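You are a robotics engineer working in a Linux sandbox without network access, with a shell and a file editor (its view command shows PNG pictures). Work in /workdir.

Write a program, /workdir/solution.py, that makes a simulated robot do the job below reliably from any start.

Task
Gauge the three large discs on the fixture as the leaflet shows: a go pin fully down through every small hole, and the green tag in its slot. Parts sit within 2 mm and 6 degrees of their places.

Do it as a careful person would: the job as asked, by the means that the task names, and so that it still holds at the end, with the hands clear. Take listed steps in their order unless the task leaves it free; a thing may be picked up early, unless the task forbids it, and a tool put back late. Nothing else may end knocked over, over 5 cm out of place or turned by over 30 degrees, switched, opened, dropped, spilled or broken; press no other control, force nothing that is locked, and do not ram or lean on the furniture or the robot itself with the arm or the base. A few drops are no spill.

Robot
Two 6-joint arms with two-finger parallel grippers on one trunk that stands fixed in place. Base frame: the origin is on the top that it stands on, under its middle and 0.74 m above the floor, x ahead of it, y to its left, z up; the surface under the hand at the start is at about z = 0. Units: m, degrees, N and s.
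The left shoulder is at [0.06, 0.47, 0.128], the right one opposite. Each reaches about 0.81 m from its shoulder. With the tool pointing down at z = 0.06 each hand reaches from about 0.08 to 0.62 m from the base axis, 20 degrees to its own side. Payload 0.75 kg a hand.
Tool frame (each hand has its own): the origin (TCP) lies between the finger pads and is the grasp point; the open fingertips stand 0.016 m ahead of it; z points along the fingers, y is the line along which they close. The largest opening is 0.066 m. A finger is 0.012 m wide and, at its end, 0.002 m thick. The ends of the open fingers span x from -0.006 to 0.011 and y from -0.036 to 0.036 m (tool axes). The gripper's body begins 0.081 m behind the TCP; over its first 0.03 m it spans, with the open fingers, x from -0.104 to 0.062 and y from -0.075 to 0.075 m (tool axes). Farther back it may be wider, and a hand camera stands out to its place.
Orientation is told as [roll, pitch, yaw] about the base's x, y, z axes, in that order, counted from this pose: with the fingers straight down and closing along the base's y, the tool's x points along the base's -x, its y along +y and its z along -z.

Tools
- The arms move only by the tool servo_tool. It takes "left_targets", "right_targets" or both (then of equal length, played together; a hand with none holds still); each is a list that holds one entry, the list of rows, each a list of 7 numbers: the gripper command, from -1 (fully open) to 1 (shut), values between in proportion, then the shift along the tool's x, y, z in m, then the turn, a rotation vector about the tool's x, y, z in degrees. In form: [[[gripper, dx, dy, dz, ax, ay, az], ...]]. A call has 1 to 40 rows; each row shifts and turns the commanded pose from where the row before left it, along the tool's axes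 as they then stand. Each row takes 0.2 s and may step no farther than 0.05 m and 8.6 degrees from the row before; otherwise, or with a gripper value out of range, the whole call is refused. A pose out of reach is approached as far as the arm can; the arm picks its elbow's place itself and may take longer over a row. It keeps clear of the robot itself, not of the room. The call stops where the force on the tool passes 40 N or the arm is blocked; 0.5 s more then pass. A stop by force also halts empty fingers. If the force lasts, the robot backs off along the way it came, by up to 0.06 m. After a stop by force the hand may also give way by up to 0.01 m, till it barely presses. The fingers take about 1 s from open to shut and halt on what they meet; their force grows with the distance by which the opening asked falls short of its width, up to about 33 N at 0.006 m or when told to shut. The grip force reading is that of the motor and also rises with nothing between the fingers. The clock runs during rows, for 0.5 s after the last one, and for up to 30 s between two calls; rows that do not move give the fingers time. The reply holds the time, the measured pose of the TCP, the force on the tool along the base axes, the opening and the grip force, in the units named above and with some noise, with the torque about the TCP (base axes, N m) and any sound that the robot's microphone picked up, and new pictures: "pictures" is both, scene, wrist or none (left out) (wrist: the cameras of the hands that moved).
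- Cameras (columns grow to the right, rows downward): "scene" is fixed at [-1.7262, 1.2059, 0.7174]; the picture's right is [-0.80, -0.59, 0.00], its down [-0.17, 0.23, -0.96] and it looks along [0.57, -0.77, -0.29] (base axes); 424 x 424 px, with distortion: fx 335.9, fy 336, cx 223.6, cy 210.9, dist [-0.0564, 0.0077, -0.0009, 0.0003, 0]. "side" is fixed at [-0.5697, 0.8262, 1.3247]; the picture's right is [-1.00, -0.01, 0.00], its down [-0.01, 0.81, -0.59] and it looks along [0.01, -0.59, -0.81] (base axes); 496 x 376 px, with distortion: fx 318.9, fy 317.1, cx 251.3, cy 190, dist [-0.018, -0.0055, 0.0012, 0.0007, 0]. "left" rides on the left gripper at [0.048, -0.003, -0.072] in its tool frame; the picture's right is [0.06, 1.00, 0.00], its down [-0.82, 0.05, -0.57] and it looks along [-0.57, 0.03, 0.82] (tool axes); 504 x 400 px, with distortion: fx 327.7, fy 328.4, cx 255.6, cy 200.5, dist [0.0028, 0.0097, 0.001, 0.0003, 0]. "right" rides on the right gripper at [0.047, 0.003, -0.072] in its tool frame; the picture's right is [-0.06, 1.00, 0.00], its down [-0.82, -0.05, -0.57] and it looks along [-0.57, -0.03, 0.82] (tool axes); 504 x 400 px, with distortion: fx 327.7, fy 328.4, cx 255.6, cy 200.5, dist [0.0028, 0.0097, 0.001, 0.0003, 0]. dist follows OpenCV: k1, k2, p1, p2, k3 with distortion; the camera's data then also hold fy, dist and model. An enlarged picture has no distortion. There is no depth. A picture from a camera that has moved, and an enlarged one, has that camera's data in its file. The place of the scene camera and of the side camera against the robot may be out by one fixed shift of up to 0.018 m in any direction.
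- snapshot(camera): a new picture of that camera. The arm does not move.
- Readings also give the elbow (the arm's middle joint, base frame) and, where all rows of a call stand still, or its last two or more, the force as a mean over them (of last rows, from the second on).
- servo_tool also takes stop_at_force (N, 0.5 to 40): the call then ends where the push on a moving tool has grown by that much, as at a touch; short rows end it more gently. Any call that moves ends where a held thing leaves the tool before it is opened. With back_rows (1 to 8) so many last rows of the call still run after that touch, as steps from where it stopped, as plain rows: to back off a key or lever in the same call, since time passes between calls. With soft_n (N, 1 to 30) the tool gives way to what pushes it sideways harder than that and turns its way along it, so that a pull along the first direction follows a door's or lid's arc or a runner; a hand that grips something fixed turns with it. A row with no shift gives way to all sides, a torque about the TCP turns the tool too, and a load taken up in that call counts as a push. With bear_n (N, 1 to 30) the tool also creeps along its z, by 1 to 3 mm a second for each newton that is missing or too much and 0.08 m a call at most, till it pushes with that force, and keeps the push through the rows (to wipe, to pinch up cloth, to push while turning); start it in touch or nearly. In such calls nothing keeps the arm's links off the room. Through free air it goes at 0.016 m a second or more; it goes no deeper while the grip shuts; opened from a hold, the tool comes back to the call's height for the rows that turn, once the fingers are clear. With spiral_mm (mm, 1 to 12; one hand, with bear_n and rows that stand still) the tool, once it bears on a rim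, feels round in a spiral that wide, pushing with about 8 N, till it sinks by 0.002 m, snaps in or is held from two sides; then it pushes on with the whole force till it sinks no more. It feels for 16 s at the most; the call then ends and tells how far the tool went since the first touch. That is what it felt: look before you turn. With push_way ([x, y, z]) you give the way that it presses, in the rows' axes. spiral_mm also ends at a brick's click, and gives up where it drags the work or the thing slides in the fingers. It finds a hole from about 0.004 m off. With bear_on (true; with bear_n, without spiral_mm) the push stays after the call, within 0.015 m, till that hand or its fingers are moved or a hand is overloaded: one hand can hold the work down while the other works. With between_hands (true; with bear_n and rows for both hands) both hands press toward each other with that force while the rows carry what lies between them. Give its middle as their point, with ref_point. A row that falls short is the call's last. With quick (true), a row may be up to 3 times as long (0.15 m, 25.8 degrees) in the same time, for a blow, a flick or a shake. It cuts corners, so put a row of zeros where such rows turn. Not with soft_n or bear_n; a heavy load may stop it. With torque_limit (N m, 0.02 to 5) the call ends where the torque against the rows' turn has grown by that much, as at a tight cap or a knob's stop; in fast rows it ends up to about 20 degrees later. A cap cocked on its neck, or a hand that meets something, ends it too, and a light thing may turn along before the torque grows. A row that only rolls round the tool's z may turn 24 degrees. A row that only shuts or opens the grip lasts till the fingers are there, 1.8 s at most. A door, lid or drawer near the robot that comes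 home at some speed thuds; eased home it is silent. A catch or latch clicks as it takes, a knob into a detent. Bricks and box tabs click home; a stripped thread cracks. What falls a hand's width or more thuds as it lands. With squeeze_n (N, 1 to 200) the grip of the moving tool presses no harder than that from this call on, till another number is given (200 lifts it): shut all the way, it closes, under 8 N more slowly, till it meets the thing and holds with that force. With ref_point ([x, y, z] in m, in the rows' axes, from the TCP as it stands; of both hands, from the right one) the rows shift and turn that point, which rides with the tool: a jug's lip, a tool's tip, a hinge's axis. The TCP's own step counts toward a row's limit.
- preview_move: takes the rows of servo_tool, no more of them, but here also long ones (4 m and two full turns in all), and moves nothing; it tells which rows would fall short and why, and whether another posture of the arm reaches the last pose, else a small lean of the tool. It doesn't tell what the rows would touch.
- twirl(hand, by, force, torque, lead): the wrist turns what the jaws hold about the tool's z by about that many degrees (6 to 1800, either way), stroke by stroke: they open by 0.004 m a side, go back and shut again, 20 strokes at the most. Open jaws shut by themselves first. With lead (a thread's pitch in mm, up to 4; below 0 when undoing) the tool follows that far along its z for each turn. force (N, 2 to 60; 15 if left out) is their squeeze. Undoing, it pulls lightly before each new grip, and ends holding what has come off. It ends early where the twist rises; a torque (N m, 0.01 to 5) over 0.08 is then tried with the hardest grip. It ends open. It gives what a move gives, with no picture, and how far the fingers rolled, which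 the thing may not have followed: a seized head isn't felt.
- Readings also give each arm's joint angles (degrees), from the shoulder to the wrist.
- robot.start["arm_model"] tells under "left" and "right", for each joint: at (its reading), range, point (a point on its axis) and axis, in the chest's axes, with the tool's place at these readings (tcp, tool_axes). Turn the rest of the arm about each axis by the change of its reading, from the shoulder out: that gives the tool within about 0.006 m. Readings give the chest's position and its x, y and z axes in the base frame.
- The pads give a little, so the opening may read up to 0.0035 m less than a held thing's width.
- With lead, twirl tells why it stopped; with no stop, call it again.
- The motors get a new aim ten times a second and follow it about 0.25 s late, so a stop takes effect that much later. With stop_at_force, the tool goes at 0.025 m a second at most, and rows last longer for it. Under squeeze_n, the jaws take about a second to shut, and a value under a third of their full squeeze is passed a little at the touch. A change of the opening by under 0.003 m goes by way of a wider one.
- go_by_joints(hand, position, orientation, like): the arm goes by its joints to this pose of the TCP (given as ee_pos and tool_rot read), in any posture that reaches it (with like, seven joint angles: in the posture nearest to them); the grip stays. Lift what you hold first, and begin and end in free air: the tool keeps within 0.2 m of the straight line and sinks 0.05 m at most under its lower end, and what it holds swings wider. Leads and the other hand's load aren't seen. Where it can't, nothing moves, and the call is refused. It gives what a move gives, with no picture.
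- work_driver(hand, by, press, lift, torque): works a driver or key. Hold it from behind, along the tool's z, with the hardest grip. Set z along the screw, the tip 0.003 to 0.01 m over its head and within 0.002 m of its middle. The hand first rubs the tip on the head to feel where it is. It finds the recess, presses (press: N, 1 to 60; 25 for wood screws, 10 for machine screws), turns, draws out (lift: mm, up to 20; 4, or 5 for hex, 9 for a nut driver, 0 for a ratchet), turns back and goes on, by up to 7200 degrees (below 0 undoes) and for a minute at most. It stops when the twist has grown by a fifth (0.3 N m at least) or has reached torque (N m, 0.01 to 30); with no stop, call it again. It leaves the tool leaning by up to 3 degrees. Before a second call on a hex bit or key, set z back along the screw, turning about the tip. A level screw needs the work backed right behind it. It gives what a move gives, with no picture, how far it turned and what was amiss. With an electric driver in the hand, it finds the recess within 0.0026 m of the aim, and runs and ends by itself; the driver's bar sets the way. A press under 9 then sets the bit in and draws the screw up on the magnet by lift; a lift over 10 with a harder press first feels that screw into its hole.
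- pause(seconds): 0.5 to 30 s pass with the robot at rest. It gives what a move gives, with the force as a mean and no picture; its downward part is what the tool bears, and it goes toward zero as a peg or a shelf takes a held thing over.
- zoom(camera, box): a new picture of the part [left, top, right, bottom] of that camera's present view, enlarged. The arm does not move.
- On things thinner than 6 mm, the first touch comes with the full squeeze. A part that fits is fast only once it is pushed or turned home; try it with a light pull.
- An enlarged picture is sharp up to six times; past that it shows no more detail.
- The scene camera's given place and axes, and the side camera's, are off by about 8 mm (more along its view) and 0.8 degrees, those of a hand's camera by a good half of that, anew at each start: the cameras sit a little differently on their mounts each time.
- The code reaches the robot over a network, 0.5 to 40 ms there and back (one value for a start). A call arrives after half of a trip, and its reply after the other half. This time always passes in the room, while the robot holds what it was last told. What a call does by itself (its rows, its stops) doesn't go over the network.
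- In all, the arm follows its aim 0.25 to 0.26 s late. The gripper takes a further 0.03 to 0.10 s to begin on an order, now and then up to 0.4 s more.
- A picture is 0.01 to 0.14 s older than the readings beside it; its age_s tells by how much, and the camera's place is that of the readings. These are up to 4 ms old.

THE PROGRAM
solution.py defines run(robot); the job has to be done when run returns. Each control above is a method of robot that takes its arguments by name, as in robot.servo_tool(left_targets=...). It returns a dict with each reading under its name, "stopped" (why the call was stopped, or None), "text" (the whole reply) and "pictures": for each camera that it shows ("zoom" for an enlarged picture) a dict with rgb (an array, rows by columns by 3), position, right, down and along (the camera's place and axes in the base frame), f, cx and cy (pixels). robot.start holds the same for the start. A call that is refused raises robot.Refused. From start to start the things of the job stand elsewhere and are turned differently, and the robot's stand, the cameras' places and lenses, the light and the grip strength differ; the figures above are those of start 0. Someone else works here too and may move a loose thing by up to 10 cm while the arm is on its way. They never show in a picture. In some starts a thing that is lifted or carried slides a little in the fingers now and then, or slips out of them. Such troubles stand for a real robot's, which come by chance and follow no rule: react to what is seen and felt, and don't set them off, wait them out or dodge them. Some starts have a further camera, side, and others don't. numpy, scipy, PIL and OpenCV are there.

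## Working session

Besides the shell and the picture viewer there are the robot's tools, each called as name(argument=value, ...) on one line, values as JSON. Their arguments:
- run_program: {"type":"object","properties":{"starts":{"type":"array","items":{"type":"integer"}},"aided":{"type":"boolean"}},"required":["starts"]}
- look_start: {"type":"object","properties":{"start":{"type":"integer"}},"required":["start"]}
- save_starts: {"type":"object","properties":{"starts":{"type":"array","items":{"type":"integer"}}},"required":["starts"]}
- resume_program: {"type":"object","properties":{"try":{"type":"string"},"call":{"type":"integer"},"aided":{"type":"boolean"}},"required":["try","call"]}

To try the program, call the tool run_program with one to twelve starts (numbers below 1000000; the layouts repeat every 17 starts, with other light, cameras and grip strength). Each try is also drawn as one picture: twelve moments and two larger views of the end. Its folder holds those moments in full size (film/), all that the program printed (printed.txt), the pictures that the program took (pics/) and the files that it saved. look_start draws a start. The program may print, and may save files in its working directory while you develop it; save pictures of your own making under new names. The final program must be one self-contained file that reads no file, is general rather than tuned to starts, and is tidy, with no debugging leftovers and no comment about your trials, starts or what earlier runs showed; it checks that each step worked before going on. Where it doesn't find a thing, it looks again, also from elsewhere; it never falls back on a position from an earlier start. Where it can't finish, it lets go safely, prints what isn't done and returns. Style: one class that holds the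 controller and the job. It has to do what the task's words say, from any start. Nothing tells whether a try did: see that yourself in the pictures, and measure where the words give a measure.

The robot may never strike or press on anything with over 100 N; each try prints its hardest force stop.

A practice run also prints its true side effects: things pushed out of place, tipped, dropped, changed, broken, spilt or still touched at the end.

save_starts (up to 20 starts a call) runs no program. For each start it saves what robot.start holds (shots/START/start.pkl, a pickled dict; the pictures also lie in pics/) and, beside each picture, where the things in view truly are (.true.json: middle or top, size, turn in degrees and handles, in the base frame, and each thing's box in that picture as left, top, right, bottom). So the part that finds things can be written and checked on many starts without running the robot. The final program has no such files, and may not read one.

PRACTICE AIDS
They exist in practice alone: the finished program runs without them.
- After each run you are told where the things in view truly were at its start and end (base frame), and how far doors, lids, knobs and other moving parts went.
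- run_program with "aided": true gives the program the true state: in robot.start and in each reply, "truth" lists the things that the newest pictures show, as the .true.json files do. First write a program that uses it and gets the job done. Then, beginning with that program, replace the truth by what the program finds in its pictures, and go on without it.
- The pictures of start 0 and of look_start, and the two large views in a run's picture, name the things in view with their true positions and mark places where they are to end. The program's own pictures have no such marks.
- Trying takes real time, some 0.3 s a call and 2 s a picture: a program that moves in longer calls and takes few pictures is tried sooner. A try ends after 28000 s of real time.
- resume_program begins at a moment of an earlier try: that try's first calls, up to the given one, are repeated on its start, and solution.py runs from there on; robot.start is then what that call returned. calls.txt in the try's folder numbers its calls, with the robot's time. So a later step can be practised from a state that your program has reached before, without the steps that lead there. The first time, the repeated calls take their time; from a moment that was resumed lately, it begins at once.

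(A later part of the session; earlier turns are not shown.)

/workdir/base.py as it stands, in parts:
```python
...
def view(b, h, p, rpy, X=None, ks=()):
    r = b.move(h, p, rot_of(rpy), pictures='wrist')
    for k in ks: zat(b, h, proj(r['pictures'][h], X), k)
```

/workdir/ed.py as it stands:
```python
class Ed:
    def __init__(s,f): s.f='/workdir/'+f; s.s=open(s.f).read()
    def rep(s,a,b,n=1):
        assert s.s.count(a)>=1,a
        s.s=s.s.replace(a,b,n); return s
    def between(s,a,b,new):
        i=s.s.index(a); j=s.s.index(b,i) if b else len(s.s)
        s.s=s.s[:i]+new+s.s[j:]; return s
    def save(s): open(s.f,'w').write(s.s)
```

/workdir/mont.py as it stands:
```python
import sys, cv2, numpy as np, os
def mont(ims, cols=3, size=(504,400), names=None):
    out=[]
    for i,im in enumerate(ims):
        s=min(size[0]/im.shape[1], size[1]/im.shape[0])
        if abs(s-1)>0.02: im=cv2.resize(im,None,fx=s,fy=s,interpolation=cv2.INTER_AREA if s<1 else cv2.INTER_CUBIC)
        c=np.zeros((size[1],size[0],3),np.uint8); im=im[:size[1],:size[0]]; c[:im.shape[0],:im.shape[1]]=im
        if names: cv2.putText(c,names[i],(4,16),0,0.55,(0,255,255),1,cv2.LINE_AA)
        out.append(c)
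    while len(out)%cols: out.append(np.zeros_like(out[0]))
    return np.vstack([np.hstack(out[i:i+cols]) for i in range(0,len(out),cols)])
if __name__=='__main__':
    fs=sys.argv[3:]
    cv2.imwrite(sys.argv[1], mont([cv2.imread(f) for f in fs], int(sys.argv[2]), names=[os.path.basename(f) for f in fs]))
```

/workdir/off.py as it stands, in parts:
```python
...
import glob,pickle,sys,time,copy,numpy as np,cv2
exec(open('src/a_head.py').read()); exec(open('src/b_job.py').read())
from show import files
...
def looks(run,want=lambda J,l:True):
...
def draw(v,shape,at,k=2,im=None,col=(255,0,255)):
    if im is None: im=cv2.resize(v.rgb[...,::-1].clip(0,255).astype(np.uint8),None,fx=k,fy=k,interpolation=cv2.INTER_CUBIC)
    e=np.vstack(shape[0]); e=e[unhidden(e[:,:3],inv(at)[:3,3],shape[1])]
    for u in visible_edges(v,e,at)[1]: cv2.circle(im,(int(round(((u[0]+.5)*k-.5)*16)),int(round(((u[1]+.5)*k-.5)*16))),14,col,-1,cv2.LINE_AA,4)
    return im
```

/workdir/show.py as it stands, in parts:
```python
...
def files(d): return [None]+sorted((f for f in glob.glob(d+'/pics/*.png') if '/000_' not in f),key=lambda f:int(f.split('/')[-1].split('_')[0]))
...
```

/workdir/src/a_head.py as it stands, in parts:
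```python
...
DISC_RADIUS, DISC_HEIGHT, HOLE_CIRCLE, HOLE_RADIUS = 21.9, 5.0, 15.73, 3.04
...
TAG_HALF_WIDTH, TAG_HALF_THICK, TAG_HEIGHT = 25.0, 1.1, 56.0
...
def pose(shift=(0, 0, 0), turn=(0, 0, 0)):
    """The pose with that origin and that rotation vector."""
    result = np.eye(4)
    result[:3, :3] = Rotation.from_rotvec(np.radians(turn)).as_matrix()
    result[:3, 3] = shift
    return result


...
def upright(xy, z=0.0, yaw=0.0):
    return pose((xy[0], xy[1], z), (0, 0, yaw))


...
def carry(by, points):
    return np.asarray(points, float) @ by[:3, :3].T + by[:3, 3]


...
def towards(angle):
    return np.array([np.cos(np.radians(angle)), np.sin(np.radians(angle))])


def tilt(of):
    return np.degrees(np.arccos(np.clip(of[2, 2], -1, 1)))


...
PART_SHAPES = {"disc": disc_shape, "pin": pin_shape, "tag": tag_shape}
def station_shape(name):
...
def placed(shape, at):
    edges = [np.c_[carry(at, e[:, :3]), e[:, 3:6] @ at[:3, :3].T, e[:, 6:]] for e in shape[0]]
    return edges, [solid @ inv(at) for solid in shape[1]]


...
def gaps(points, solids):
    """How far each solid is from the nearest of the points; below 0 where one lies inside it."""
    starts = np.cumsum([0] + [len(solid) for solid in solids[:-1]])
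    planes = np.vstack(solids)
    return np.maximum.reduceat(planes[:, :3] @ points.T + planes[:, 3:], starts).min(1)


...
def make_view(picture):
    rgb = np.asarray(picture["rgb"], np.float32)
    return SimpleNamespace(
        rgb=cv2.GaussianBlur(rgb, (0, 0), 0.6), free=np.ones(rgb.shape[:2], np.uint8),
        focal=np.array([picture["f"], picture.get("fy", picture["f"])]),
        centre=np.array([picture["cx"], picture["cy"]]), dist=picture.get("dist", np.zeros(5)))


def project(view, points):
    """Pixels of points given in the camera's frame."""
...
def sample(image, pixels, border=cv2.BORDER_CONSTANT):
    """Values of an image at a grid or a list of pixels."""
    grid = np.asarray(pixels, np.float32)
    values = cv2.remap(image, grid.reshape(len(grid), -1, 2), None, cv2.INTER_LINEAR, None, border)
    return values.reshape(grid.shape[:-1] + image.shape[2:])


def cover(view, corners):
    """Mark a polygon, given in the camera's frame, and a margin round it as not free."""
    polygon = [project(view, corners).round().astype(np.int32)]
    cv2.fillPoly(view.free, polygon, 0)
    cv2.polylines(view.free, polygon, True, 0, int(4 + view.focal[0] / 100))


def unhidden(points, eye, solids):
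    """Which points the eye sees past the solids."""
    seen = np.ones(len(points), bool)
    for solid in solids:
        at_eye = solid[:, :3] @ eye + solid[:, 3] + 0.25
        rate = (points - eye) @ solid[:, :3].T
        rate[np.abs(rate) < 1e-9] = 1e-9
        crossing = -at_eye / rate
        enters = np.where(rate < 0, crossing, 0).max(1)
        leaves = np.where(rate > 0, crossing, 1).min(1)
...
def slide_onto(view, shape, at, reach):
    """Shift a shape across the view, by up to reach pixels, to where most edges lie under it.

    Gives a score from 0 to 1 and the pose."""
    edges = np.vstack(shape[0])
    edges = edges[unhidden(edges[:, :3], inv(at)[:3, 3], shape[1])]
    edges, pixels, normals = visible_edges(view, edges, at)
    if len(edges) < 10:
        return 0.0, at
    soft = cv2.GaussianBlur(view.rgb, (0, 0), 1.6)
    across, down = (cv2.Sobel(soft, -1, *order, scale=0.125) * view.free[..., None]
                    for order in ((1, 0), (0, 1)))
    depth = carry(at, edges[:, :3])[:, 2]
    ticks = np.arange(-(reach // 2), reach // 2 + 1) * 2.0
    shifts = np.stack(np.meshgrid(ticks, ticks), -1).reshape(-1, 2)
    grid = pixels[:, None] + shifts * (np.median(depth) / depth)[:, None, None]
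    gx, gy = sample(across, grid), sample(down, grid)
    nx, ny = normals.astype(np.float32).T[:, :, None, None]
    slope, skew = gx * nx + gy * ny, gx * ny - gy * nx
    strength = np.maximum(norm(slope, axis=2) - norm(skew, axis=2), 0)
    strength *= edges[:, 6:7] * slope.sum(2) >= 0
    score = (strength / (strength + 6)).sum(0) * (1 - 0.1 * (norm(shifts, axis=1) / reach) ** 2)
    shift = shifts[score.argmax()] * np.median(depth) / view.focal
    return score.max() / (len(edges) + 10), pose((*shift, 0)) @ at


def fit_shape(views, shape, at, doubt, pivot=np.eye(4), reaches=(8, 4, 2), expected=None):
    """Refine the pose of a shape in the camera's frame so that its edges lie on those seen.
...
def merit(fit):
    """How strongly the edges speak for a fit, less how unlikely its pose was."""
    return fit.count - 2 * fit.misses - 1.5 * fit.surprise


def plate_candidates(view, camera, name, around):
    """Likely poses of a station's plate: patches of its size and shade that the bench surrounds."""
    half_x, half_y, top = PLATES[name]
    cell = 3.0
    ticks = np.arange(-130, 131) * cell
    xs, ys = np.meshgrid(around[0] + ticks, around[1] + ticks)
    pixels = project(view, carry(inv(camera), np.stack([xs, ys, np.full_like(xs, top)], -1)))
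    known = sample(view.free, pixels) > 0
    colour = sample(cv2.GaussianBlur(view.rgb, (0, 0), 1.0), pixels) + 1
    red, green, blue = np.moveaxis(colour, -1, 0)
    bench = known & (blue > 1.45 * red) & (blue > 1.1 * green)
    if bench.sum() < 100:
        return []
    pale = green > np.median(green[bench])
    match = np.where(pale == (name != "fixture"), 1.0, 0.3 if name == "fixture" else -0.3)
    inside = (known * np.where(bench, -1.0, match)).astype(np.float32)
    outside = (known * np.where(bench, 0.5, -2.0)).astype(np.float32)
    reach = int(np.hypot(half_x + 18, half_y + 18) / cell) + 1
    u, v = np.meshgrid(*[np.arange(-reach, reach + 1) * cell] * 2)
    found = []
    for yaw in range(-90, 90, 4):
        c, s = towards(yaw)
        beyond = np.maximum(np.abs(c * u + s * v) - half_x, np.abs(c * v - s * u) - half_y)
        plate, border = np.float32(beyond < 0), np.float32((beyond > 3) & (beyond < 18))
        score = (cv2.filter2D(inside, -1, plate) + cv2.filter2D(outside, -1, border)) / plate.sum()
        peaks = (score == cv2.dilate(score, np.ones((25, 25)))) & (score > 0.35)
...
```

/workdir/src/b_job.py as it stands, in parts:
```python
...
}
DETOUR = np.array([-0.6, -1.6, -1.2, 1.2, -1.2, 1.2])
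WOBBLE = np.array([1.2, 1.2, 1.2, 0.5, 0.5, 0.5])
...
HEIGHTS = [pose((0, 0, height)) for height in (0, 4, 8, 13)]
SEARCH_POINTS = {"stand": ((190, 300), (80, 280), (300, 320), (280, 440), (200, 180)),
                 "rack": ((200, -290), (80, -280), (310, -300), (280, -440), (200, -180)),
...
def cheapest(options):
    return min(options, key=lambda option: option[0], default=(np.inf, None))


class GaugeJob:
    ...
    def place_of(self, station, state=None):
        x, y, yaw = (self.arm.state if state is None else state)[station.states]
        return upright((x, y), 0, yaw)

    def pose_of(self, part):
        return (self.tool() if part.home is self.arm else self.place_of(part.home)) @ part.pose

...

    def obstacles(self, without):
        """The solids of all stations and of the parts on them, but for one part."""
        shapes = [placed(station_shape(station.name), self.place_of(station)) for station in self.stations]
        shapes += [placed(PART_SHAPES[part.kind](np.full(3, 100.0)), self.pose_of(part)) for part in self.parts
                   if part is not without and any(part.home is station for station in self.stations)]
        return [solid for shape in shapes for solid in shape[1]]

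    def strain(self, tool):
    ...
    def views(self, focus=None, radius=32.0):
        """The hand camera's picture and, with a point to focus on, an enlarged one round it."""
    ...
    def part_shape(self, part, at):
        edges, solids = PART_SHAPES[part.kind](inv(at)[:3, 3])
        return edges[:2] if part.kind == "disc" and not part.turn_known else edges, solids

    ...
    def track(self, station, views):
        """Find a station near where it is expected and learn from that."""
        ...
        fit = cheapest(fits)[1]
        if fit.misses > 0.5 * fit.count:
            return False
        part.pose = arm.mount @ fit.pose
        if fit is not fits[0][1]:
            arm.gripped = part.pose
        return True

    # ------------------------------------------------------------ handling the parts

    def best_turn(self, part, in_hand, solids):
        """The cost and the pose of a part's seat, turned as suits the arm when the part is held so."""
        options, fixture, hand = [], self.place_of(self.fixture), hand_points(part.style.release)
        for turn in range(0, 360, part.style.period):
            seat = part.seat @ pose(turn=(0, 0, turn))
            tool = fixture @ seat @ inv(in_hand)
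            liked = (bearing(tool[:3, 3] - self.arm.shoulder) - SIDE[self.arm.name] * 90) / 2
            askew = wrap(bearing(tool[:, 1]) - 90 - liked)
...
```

run_program(starts=[100,101,102,103,104,105], aided=true)

```text
start 100: the program ran to its end; ended at 345 s after 253 calls; force stops 0; side effects: none; picture: runs/019_start100/film.png
truly, at the start (base frame, m): gauged tag middle [0.232, 0.272, 0.041], turned -86.0 degrees; large flange disc middle [0.226, 0.35, 0.027], turned -78.0 degrees; leaflet middle [0.461, -0.048, 0.133], turned -80.0 degrees; gauge fixture middle [0.258, -0.01, 0.02], turned -90.0 degrees; pin rack middle [0.152, -0.237, 0.009], turned -92.0 degrees; disc stand middle [0.189, 0.307, 0.016], turned -86.0 degrees
truly, at the end (base frame, m): gauged tag middle [0.268, 0.308, 0.01], turned -67.0 degrees; large flange disc middle [0.201, 0.19, 0.003], turned -17.0 degrees; go pin middle [0.146, -0.325, 0.006], turned -58.0 degrees; large flange disc middle [0.195, 0.157, 0.006], turned 17.0 degrees; go pin middle [0.154, -0.201, 0.03], turned -92.0 degrees; large flange disc middle [0.226, 0.35, 0.027], turned -79.0 degrees; go pin middle [0.19, -0.202, 0.03], turned -92.0 degrees; disc stand middle [0.189, 0.307, 0.016], turned -86.0 degrees; pin rack middle [0.153, -0.237, 0.009], turned -92.0 degrees; gearbox cover middle [0.233, 0.635, 0.008], turned -86.0 degrees; ring gear middle [0.228, 0.78, 0.009], turned -84.0 degrees; ring gear middle [0.328, 0.78, 0.009], turned -98.0 degrees; gauge fixture middle [0.258, -0.01, 0.02], turned -90.0 degrees
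calls 253 pictures 64 time 344.6

start 101: the program ran to its end; ended at 352 s after 251 calls; force stops 0; side effects: none; picture: runs/019_start101/film.png
truly, at the start (base frame, m): gauged tag middle [0.111, 0.266, 0.041], turned -67.0 degrees; large flange disc middle [0.012, 0.309, 0.027], turned -15.0 degrees; large flange disc middle [0.043, 0.235, 0.027], turned 48.0 degrees; large flange disc middle [0.081, 0.338, 0.027], turned -59.0 degrees; leaflet middle [0.396, -0.018, 0.133], turned -99.0 degrees; gauge fixture middle [0.108, -0.01, 0.02], turned -90.0 degrees; pin rack middle [0.089, -0.273, 0.009], turned -116.0 degrees; disc stand middle [0.059, 0.285, 0.016], turned -67.0 degrees
truly, at the end (base frame, m): gauged tag middle [0.088, 0.27, 0.021], turned -64.0 degrees; large flange disc middle [0.012, 0.309, 0.027], turned -16.0 degrees; large flange disc middle [0.058, 0.157, 0.014], turned 63.0 degrees; large flange disc middle [0.073, 0.15, 0.014], turned 70.0 degrees; pin rack middle [0.09, -0.272, 0.009], turned -116.0 degrees; disc stand middle [0.06, 0.285, 0.016], turned -68.0 degrees; gearbox cover middle [0.083, 0.635, 0.008], turned -86.0 degrees; ring gear middle [0.178, 0.78, 0.009], turned -98.0 degrees; ring gear middle [0.078, 0.78, 0.009], turned -84.0 degrees; leaflet middle [0.396, -0.018, 0.133], turned -99.0 degrees
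calls 251 pictures 64 time 352.4

start 102: the program ran to its end; ended at 355 s after 253 calls; force stops 0; side effects: none; picture: runs/019_start102/film.png
truly, at the start (base frame, m): gauged tag middle [0.199, 0.208, 0.041], turned -102.0 degrees; large flange disc middle [0.142, 0.3, 0.027], turned -50.0 degrees; go pin middle [0.218, -0.299, 0.03], turned -124.0 degrees; go pin middle [0.197, -0.328, 0.03], turned -124.0 degrees; go pin middle [0.177, -0.358, 0.03], turned -124.0 degrees; large flange disc middle [0.125, 0.221, 0.027], turned 13.0 degrees; go pin middle [0.247, -0.319, 0.03], turned -124.0 degrees; go pin middle [0.227, -0.349, 0.03], turned -124.0 degrees; go pin middle [0.207, -0.378, 0.03], turned -124.0 degrees; large flange disc middle [0.215, 0.284, 0.027], turned -94.0 degrees; go pin middle [0.277, -0.339, 0.03], turned -124.0 degrees; go pin middle [0.257, -0.369, 0.03], turned -124.0 degrees; go pin middle [0.236, -0.399, 0.03], turned -124.0 degrees; pin rack middle [0.227, -0.349, 0.009], turned -124.0 degrees; thumb nut middle [0.278, 0.555, 0.008], turned -90.0 degrees; leaflet middle [0.463, -0.185, 0.133], turned -92.0 degrees
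truly, at the end (base frame, m): gauged tag middle [0.161, 0.153, 0.007], turned -19.0 degrees; large flange disc middle [0.198, 0.024, 0.031], turned -116.0 degrees; go pin middle [0.235, -0.128, 0.031], turned 20.0 degrees; go pin middle [0.187, -0.339, 0.023], turned -45.0 degrees; large flange disc middle [0.119, 0.269, 0.013], turned 1.0 degrees; go pin middle [0.251, -0.318, 0.03], turned -123.0 degrees; large flange disc middle [0.207, 0.14, 0.003], turned -112.0 degrees; go pin middle [0.282, -0.336, 0.03], turned -123.0 degrees; go pin middle [0.227, -0.215, 0.023], turned -111.0 degrees; go pin middle [0.295, -0.435, 0.006], turned 157.0 degrees; pin rack middle [0.232, -0.347, 0.009], turned -123.0 degrees; disc stand middle [0.168, 0.253, 0.016], turned -102.0 degrees; thumb nut middle [0.278, 0.555, 0.008], turned -90.0 degrees; gearbox cover middle [0.183, 0.585, 0.008], turned -86.0 degrees; thumb nut middle [0.278, 0.62, 0.008], turned -90.0 degrees; leaflet middle [0.463, -0.185, 0.133], turned -92.0 degrees
calls 253 pictures 66 time 355.4

start 103: the program ran to its end; ended at 351 s after 247 calls; force stops 0; side effects: none; picture: runs/019_start103/film.png
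truly, at the start (base frame, m): gauged tag middle [0.31, 0.251, 0.041], turned -76.0 degrees; go pin middle [0.275, -0.322, 0.03], turned -68.0 degrees; large flange disc middle [0.238, 0.231, 0.027], turned 39.0 degrees; go pin middle [0.282, -0.242, 0.03], turned -68.0 degrees; go pin middle [0.295, -0.276, 0.03], turned -68.0 degrees; go pin middle [0.308, -0.309, 0.03], turned -68.0 degrees; large flange disc middle [0.291, 0.327, 0.027], turned -68.0 degrees; go pin middle [0.315, -0.229, 0.03], turned -68.0 degrees; go pin middle [0.328, -0.263, 0.03], turned -68.0 degrees; go pin middle [0.342, -0.296, 0.03], turned -68.0 degrees; leaflet middle [0.513, -0.001, 0.133], turned -95.0 degrees; gauge fixture middle [0.258, -0.01, 0.02], turned -90.0 degrees; pin rack middle [0.295, -0.276, 0.009], turned -68.0 degrees; disc stand middle [0.262, 0.278, 0.016], turned -76.0 degrees
truly, at the end (base frame, m): gauged tag middle [0.303, 0.224, 0.038], turned -77.0 degrees; go pin middle [0.173, -0.033, 0.006], turned -1.0 degrees; go pin middle [0.284, -0.287, 0.023], turned -90.0 degrees; go pin middle [0.367, -0.153, 0.006], turned -16.0 degrees; large flange disc middle [0.238, 0.231, 0.027], turned 41.0 degrees; go pin middle [0.194, -0.049, 0.006], turned 174.0 degrees; go pin middle [0.315, -0.337, 0.019], turned 82.0 degrees; large flange disc middle [0.286, 0.318, 0.028], turned -60.0 degrees; go pin middle [0.316, -0.228, 0.03], turned -68.0 degrees; go pin middle [0.329, -0.262, 0.03], turned -68.0 degrees; go pin middle [0.39, -0.288, 0.025], turned -123.0 degrees; disc stand middle [0.262, 0.278, 0.016], turned -76.0 degrees; pin rack middle [0.296, -0.275, 0.009], turned -68.0 degrees; gearbox cover middle [0.233, 0.635, 0.008], turned -86.0 degrees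; ring gear middle [0.228, 0.78, 0.009], turned -84.0 degrees; ring gear middle [0.328, 0.78, 0.009], turned -98.0 degrees
calls 247 pictures 64 time 351.3

start 104: the program ran to its end; ended at 341 s after 247 calls; force stops 0; side effects: none; picture: runs/019_start104/film.png
truly, at the start (base frame, m): gauged tag middle [0.338, 0.274, 0.041], turned -80.0 degrees; large flange disc middle [0.25, 0.338, 0.027], turned -28.0 degrees; large flange disc middle [0.264, 0.259, 0.027], turned 35.0 degrees; large flange disc middle [0.324, 0.351, 0.027], turned -72.0 degrees; gauge fixture middle [0.308, -0.01, 0.02], turned -90.0 degrees; leaflet middle [0.564, 0.083, 0.133], turned -92.0 degrees; pin rack middle [0.206, -0.269, 0.009], turned -98.0 degrees; disc stand middle [0.292, 0.305, 0.016], turned -80.0 degrees
truly, at the end (base frame, m): gauged tag middle [0.362, 0.266, 0.017], turned -65.0 degrees; large flange disc middle [0.273, 0.211, 0.009], turned -69.0 degrees; go pin middle [0.16, -0.325, 0.021], turned 56.0 degrees; large flange disc middle [0.264, 0.259, 0.027], turned 34.0 degrees; go pin middle [0.212, -0.234, 0.03], turned -98.0 degrees; large flange disc middle [0.315, 0.317, 0.02], turned -82.0 degrees; go pin middle [0.31, -0.296, 0.006], turned -125.0 degrees; go pin middle [0.237, -0.31, 0.03], turned -99.0 degrees; disc stand middle [0.292, 0.305, 0.016], turned -80.0 degrees; pin rack middle [0.207, -0.269, 0.009], turned -98.0 degrees; gearbox cover middle [0.283, 0.635, 0.008], turned -86.0 degrees; ring gear middle [0.278, 0.78, 0.009], turned -84.0 degrees; ring gear middle [0.378, 0.78, 0.009], turned -98.0 degrees; gauge fixture middle [0.308, -0.01, 0.02], turned -90.0 degrees
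calls 247 pictures 64 time 341.0

start 105: the program ran to its end; ended at 367 s after 256 calls; force stops 0; side effects: none; picture: runs/019_start105/film.png
truly, at the start (base frame, m): gauged tag middle [0.259, 0.24, 0.041], turned -84.0 degrees; large flange disc middle [0.177, 0.311, 0.027], turned -32.0 degrees; large flange disc middle [0.185, 0.231, 0.027], turned 31.0 degrees; go pin middle [0.331, -0.281, 0.03], turned -99.0 degrees; go pin middle [0.326, -0.316, 0.03], turned -99.0 degrees; go pin middle [0.321, -0.352, 0.03], turned -99.0 degrees; large flange disc middle [0.252, 0.318, 0.027], turned -76.0 degrees; go pin middle [0.367, -0.286, 0.03], turned -99.0 degrees; go pin middle [0.362, -0.322, 0.03], turned -99.0 degrees; go pin middle [0.356, -0.357, 0.03], turned -99.0 degrees; leaflet middle [0.489, 0.081, 0.133], turned -80.0 degrees; pin rack middle [0.326, -0.316, 0.009], turned -99.0 degrees; gauge fixture middle [0.258, -0.01, 0.02], turned -90.0 degrees; disc stand middle [0.216, 0.274, 0.016], turned -84.0 degrees
truly, at the end (base frame, m): gauged tag middle [0.286, 0.248, 0.015], turned -84.0 degrees; large flange disc middle [0.187, 0.275, 0.013], turned -27.0 degrees; go pin middle [0.3, -0.223, 0.006], turned -180.0 degrees; large flange disc middle [0.192, 0.214, 0.024], turned 26.0 degrees; go pin middle [0.369, -0.239, 0.025], turned 26.0 degrees; large flange disc middle [0.228, 0.227, 0.013], turned -72.0 degrees; go pin middle [0.368, -0.285, 0.03], turned -99.0 degrees; go pin middle [0.363, -0.32, 0.03], turned -99.0 degrees; go pin middle [0.346, -0.329, 0.023], turned -166.0 degrees; disc stand middle [0.216, 0.274, 0.016], turned -84.0 degrees; pin rack middle [0.327, -0.315, 0.009], turned -99.0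 degrees; gearbox cover middle [0.233, 0.635, 0.008], turned -86.0 degrees; gauge fixture middle [0.258, -0.01, 0.02], turned -90.0 degrees; leaflet middle [0.489, 0.081, 0.133], turned -80.0 degrees
calls 256 pictures 67 time 366.9
```

```bash
cd /workdir && cat > drops.py <<'E'
import re,sys,cv2,glob
from show import files
from mont import mont
def lost(d): return [(m.group(2),int(m.group(1))) for m in re.finditer(r'p(\d+)\] LOST (\w+ \d)',open(d+'/notes.txt').read())]
if __name__=='__main__':
    ims=[];names=[]
    for d in sorted(glob.glob('runs/019*')):
        F=files(d); L=dict(lost(d))
        for a in sys.argv[2:]:
            n,k=a.split(':'); ims.append(cv2.imread(F[L[n]+int(k)])); names.append(f'{d[-3:]} {L[n]+int(k)}')
    cv2.imwrite(sys.argv[1],mont(ims,3,(504,400),names))
E
python3 drops.py my/a.png "tag 1:1"; python3 drops.py my/b.png "pin 7:1"
```

```text
(no output)
```

View /workdir/my/a.png

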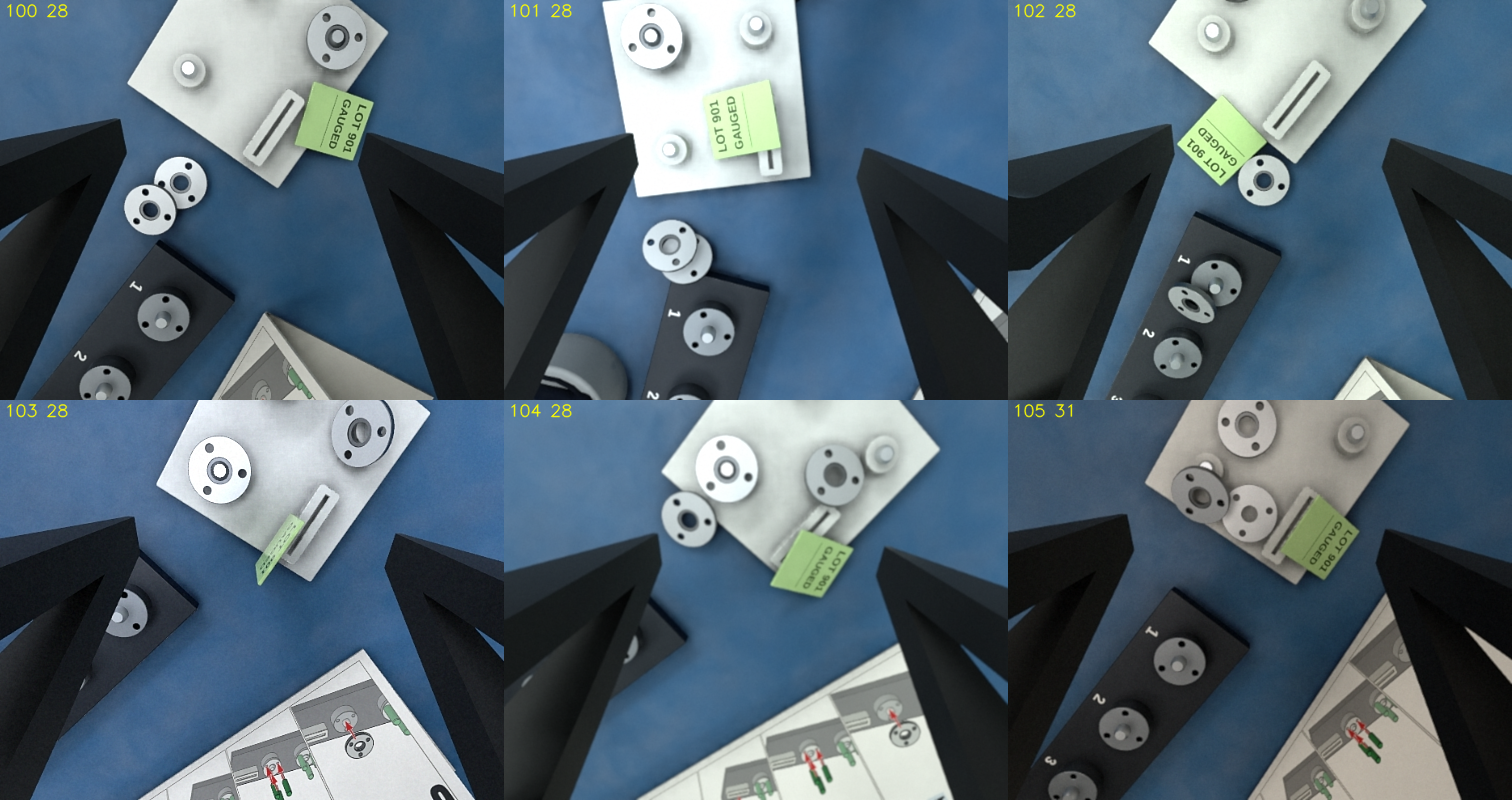

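View /workdir/my/b.png

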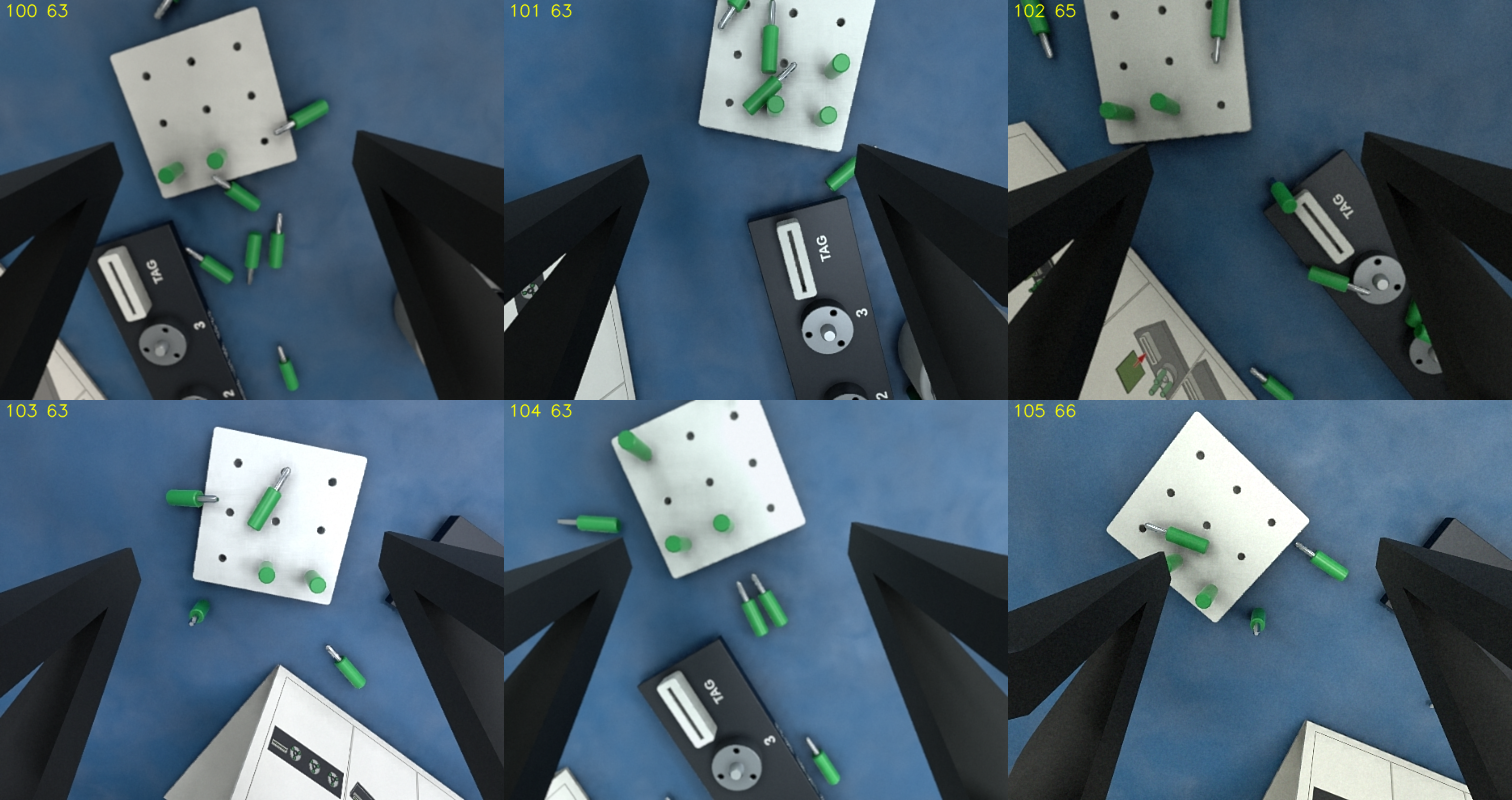

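```bash
cd /workdir && python3 - <<'E'
from ed import Ed
e=Ed('src/a_head.py')
e.rep('''    rgb = np.asarray(picture["rgb"], np.float32)
    return SimpleNamespace(
        rgb=cv2.GaussianBlur(rgb, (0, 0), 0.6), free=np.ones(rgb.shape[:2], np.uint8),
''','''    rgb = cv2.GaussianBlur(np.asarray(picture["rgb"], np.float32), (0, 0), 0.6)
    soft = cv2.GaussianBlur(rgb, (0, 0), 1.6)
    return SimpleNamespace(
        rgb=rgb, free=np.ones(rgb.shape[:2], np.uint8),
        slopes=[cv2.Sobel(soft, -1, *order, scale=0.125) for order in ((1, 0), (0, 1))],
''')
e.rep('''    cv2.polylines(view.free, polygon, True, 0, int(4 + view.focal[0] / 100))
''','''    cv2.polylines(view.free, polygon, True, 0, int(4 + view.focal[0] / 100))
    for slope in view.slopes:
        slope[view.free == 0] = 0


def colours(view, pixels):
    """Which pixels are free, which of these show the blue bench and which something green, and their shade."""
    red, green, blue = np.moveaxis(sample(cv2.GaussianBlur(view.rgb, (0, 0), 1.0), pixels) + 1, -1, 0)
    free = sample(view.free, pixels) > 0
    return SimpleNamespace(free=free, bench=free & (blue > 1.45 * red) & (blue > 1.1 * green),
                           green=free & (green > 1.2 * blue) & (green > 1.05 * red), shade=green)
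''')
e.between('''    soft = cv2.GaussianBlur(view.rgb, (0, 0), 1.6)
    across, down =''','''    depth = carry(at, edges''','')
e.rep("gx, gy = sample(across, grid), sample(down, grid)","gx, gy = (sample(slope, grid) for slope in view.slopes)")
e.between('''    pixels = project(view, carry(inv(camera), np.stack([xs''','''    reach = int(np.hypot(half_x''','''    seen = colours(view, project(view, carry(inv(camera), np.stack([xs, ys, np.full_like(xs, top)], -1))))
    if seen.bench.sum() < 100:
        return []
    pale = seen.shade > np.median(seen.shade[seen.bench])
    match = np.where(pale == (name != "fixture"), 1.0, 0.3 if name == "fixture" else -0.3)
    inside = (seen.free * np.where(seen.bench, -1.0, match)).astype(np.float32)
    outside = (seen.free * np.where(seen.bench, 0.5, -2.0)).astype(np.float32)
''')
e.save()
E
cat > t11.py <<'E'
from off import *
from drops import lost
from mont import mont
ims=[]
for d in sorted(glob.glob('runs/019*')):
    L=dict(lost(d))
    for J,V,l in looks(d,lambda J,l:l['ids'][0] in (L['tag 1']+1,L['pin 7']+1)):
        v=V[0]; px=np.stack(np.meshgrid(np.arange(504),np.arange(400)),-1); c=colours(v,px)
        im=v.rgb[...,::-1].clip(0,255).astype(np.uint8).copy(); im[c.green]=(255,0,255); im[c.bench]=(80,0,0); ims.append(im)
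        g=v.rgb[c.green]; print(d[-3:],np.percentile(g[:,1]/g[:,2],[25,50]),np.percentile(g[:,1]/g[:,0],[25,50]),np.median(g,0))
cv2.imwrite('my/a.png',mont(ims,4,(378,300),['']*12))
E
OMP_NUM_THREADS=1 python3 t11.py
```

```text
100 [1.45 1.48] [1.21 1.22] [161.16 195.91 132.88]
100 [1.54 1.76] [2.26 2.64] [ 45.46 121.78  69.41]
101 [1.25 1.29] [1.11 1.14] [223.03 254.53 195.72]
101 [1.47 1.6 ] [1.91 2.3 ] [ 63.08 142.95  89.48]
102 [1.43 1.48] [1.19 1.22] [200.24 245.69 164.88]
102 [1.58 1.83] [1.66 2.57] [38.79 98.59 55.25]
103 [1.24 1.29] [1.18 1.23] [145.35 180.27 142.5 ]
103 [1.49 1.61] [2.06 2.4 ] [ 67.93 158.95 101.77]
104 [1.46 1.48] [1.23 1.24] [152.72 188.13 129.04]
104 [1.49 1.63] [2.02 2.41] [ 62.33 154.59  91.88]
105 [1.52 1.58] [1.14 1.15] [119.95 137.4   89.03]
105 [1.48 1.72] [1.83 2.47] [ 60.26 142.51  82.48]
```

View /workdir/my/a.png

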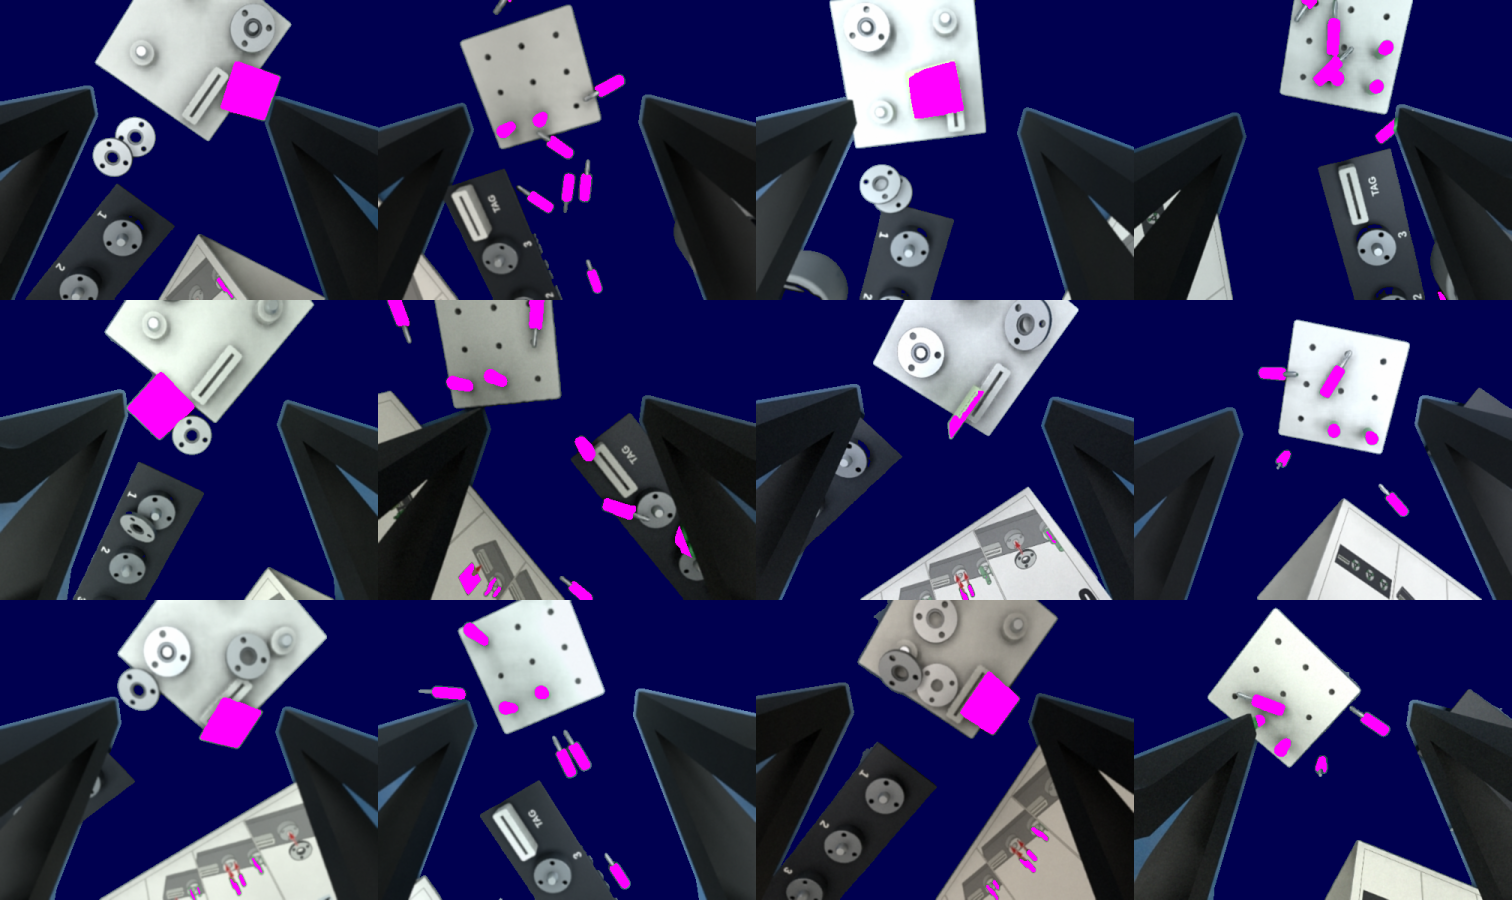

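```bash
cd /workdir && python3 - <<'E'
from ed import Ed
e=Ed('src/a_head.py')
e.rep("(green > 1.2 * blue) & (green > 1.05 * red)","(green > 1.13 * blue) & (green > 1.04 * red)")
e.save()
e=Ed('src/b_job.py')
e.rep('''SEARCH_POINTS = {''','''MIDDLES = {"disc": pose((0, 0, DISC_HEIGHT / 2)), "pin": pose((0, 0, 32)), "tag": pose((0, 0, TAG_HEIGHT / 2))}
SLANTS = [np.eye(4)] + [pose(turn=(*(slant * towards(way)), 0)) for slant in (22, 48) for way in range(0, 360, 45)]
RESTS = {"disc": SLANTS + [pose(turn=(*(70 * towards(way)), 0)) for way in range(0, 360, 20)],
         "pin": [upright((0, 0), 0, way) @ pose(turn=(0, slant, 0)) for slant in range(0, 181, 30)
                 for way in range(0, 360, 15 if slant % 180 else 360)],
         "tag": [slant @ upright((0, 0), 0, way) @ pose(turn=(0, 90, 0)) for slant in SLANTS
                 for way in range(0, 180, 15)] + [upright((0, 0), 0, way) for way in range(0, 180, 15)]}
SEARCH_POINTS = {''')
e.rep('''    def obstacles(self, without):
        """The solids of all stations and of the parts on them, but for one part."""
        shapes = [placed(station_shape(station.name), self.place_of(station)) for station in self.stations]
        shapes += [placed(PART_SHAPES[part.kind](np.full(3, 100.0)), self.pose_of(part)) for part in self.parts
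                   if part is not without and any(part.home is station for station in self.stations)]
        return [solid for shape in shapes for solid in shape[1]]
''','''    def obstacles(self, without, stations=True):
        """The solids of all stations and of the parts on them, but for one part."""
        shapes = [placed(station_shape(station.name), self.place_of(station)) for station in self.stations if stations]
        shapes += [placed(PART_SHAPES[part.kind](np.full(3, 100.0)), self.pose_of(part)) for part in self.parts
                   if part is not without and any(part.home is station for station in self.stations)]
        return [solid for shape in shapes for solid in shape[1]]
''')
e.rep('''    # ------------------------------------------------------------ handling the parts
''','''    def fit_stray(self, part, views, guesses):
        """The best fit of a part that lies astray, from guesses in the camera's frame; None if there is no good one."""
        camera, solids, middle, fits = self.camera(), self.obstacles(part), MIDDLES[part.kind], []
        for guess in guesses:
            at, doubt = guess, [10, 10, 10, 10, 10, 0.1 if part.kind == "pin" else 10]
            for used, reaches in ((views[:1], (6, 4, 3)), (views, (3, 2))):
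                edges, own = self.part_shape(part, at)
                hiding = [(solid + (0, 0, 0, 1.5)) @ camera @ at for solid in solids]
                fit = fit_shape(used, (edges, own + hiding), at, doubt, middle, reaches, guess)
                at = fit.pose
            gap = gaps((camera @ at @ middle)[None, :3, 3], solids + [BENCH]).min()
            if fit.share > 0.72 and fit.count > 20 and -1 < gap < 35:
                fits.append((-merit(fit), fit))
        return cheapest(fits)[1]

    def spot(self, part, views, around, radius):
        """Look round a point for a lost part, wherever its colour shows and in any way it may lie."""
        view, camera, guesses = views[0], self.camera(), {}
        ticks = np.arange(-radius, radius + 1, 8 if part.kind == "pin" else 16)
        seeds = carry(inv(camera), [around + (x, y, 0) for x in ticks for y in ticks])
        seen = colours(view, project(view, seeds))
        likely = seen.free & ~seen.bench if part.kind == "disc" else seen.green
        known = [solid - (0, 0, 0, 2) for solid in self.obstacles(part, stations=False)]
        for seed in seeds[likely & unhidden(carry(camera, 1.5 * seeds), camera[:3, 3], known)]:
            for number, rest in enumerate(RESTS[part.kind]):
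                at = inv(camera) @ pose(carry(camera, seed)) @ rest @ inv(MIDDLES[part.kind])
                score, at = slide_onto(view, self.part_shape(part, at), at, int(10 * view.focal[0] / seed[2]))
                guesses[(number, *(at[:2, 3] // 12))] = (-score, at)
        return self.fit_stray(part, views, [at for _, at in sorted(guesses.values(), key=lambda g: g[0])[:50]])

    # ------------------------------------------------------------ handling the parts
''')
e.rep("DETOUR =","BENCH = np.array([(0, 0, 1, 0.0)])\nDETOUR =")
e.save()
E
cat > t12.py <<'E'
from off import *
from drops import lost
from mont import mont
from multiprocessing import Pool
def one(a):
    d,name,k=a; L=dict(lost(d))
    for J,V,l in looks(d,lambda J,l:l['ids'][0]==L[name]+k):
        p=[p for p in J.parts if p.name==name][0]; p.turn_known=False
        for st in J.stations: J.track(st,V)
        cam=J.camera(); around=carry(cam,(0,-42,280)); around[2]=16; t=time.time(); f=J.spot(p,V,around,160); v=V[0]
        if f is None: return cv2.resize(v.rgb[...,::-1].clip(0,255).astype(np.uint8),(250,250)),f'{d[-3:]} {name} none {time.time()-t:.0f}s'
        w=cam@f.pose@MIDDLES[p.kind]; im=draw(v,J.part_shape(p,f.pose),f.pose,2.5); u=project(v,(f.pose@MIDDLES[p.kind])[:3,3])*2.5
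        return cv2.getRectSubPix(im,(250,250),tuple(map(float,u))),f'{d[-3:]} {name} {f.count} {f.misses} s{f.surprise:.1f} {w[:3,3].round()} tilt {tilt(w):.0f} {time.time()-t:.0f}s'
if __name__=='__main__':
    R=Pool(2).map(one,[(d,n,1) for n in sys.argv[1:] for d in sorted(glob.glob('runs/019*'))],1)
    print('\n'.join(r[1] for r in R)); cv2.imwrite('my/a.png',mont([r[0] for r in R],6,(250,250),[r[1][:10] for r in R]))
E
OMP_NUM_THREADS=1 python3 t12.py "disc 1" "disc 2" "disc 3" "tag 1" "pin 1" "pin 2"
```

```text
100 disc 1 75 15 s0.4 [115. 278.  15.] tilt 67 7s
101 disc 1 51 0 s4.6 [105.  90.  17.] tilt 2 11s
102 disc 1 100 0 s1.2 [206. 143.   4.] tilt 1 9s
103 disc 1 86 14 s3.5 [295. 314.  27.] tilt 47 8s
104 disc 1 100 0 s0.6 [317. 312.  16.] tilt 20 9s
105 disc 1 76 15 s0.3 [367. 178.  15.] tilt 65 13s
100 disc 2 100 0 s1.5 [192. 189.   4.] tilt 1 10s
101 disc 2 75 15 s0.3 [ 48. 356.  16.] tilt 75 11s
102 disc 2 100 0 s4.9 [206. 144.   5.] tilt 2 10s
103 disc 2 75 15 s0.6 [337. 276.  18.] tilt 63 7s
104 disc 2 97 3 s0.3 [319. 312.  15.] tilt 19 7s
105 disc 2 100 0 s3.1 [186. 275.  11.] tilt 5 7s
100 disc 3 100 0 s1.9 [186. 156.   6.] tilt 10 8s
101 disc 3 100 0 s1.3 [ 53. 154.  11.] tilt 32 10s
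102 disc 3 99 1 s2.2 [205. 143.   5.] tilt 1 9s
103 disc 3 99 1 s1.7 [297. 314.  24.] tilt 45 9s
104 disc 3 85 6 s1.8 [320. 313.  13.] tilt 18 11s
105 disc 3 100 0 s0.7 [187. 276.   9.] tilt 1 10s
100 tag 1 62 2 s1.6 [260. 307.   8.] tilt 103 5s
101 tag 1 43 4 s0.5 [ 84. 267.  18.] tilt 72 6s
102 tag 1 64 0 s2.8 [160. 156.   7.] tilt 78 5s
103 tag 1 44 6 s2.1 [298. 236.  28.] tilt 99 2s
104 tag 1 39 9 s1.3 [355. 263.  10.] tilt 68 6s
105 tag 1 50 6 s1.7 [280. 247.  12.] tilt 85 5s
100 pin 1 89 12 s2.6 [ 147. -326.    3.] tilt 90 4s
101 pin 1 87 14 s0.4 [  95. -286.   20.] tilt 94 5s
102 pin 1 none 0s
103 pin 1 82 12 s1.1 [ 374. -146.    5.] tilt 56 4s
104 pin 1 71 5 s0.7 [ 153. -341.    8.] tilt 31 3s
105 pin 1 none 0s
100 pin 2 64 12 s2.7 [ 151. -316.   29.] tilt 155 5s
101 pin 2 25 5 s0.3 [  95. -289.   16.] tilt 64 3s
102 pin 2 none 0s
103 pin 2 78 10 s2.9 [ 375. -144.    7.] tilt 19 7s
104 pin 2 83 14 s1.6 [ 154. -333.   10.] tilt 131 5s
105 pin 2 none 0s
```

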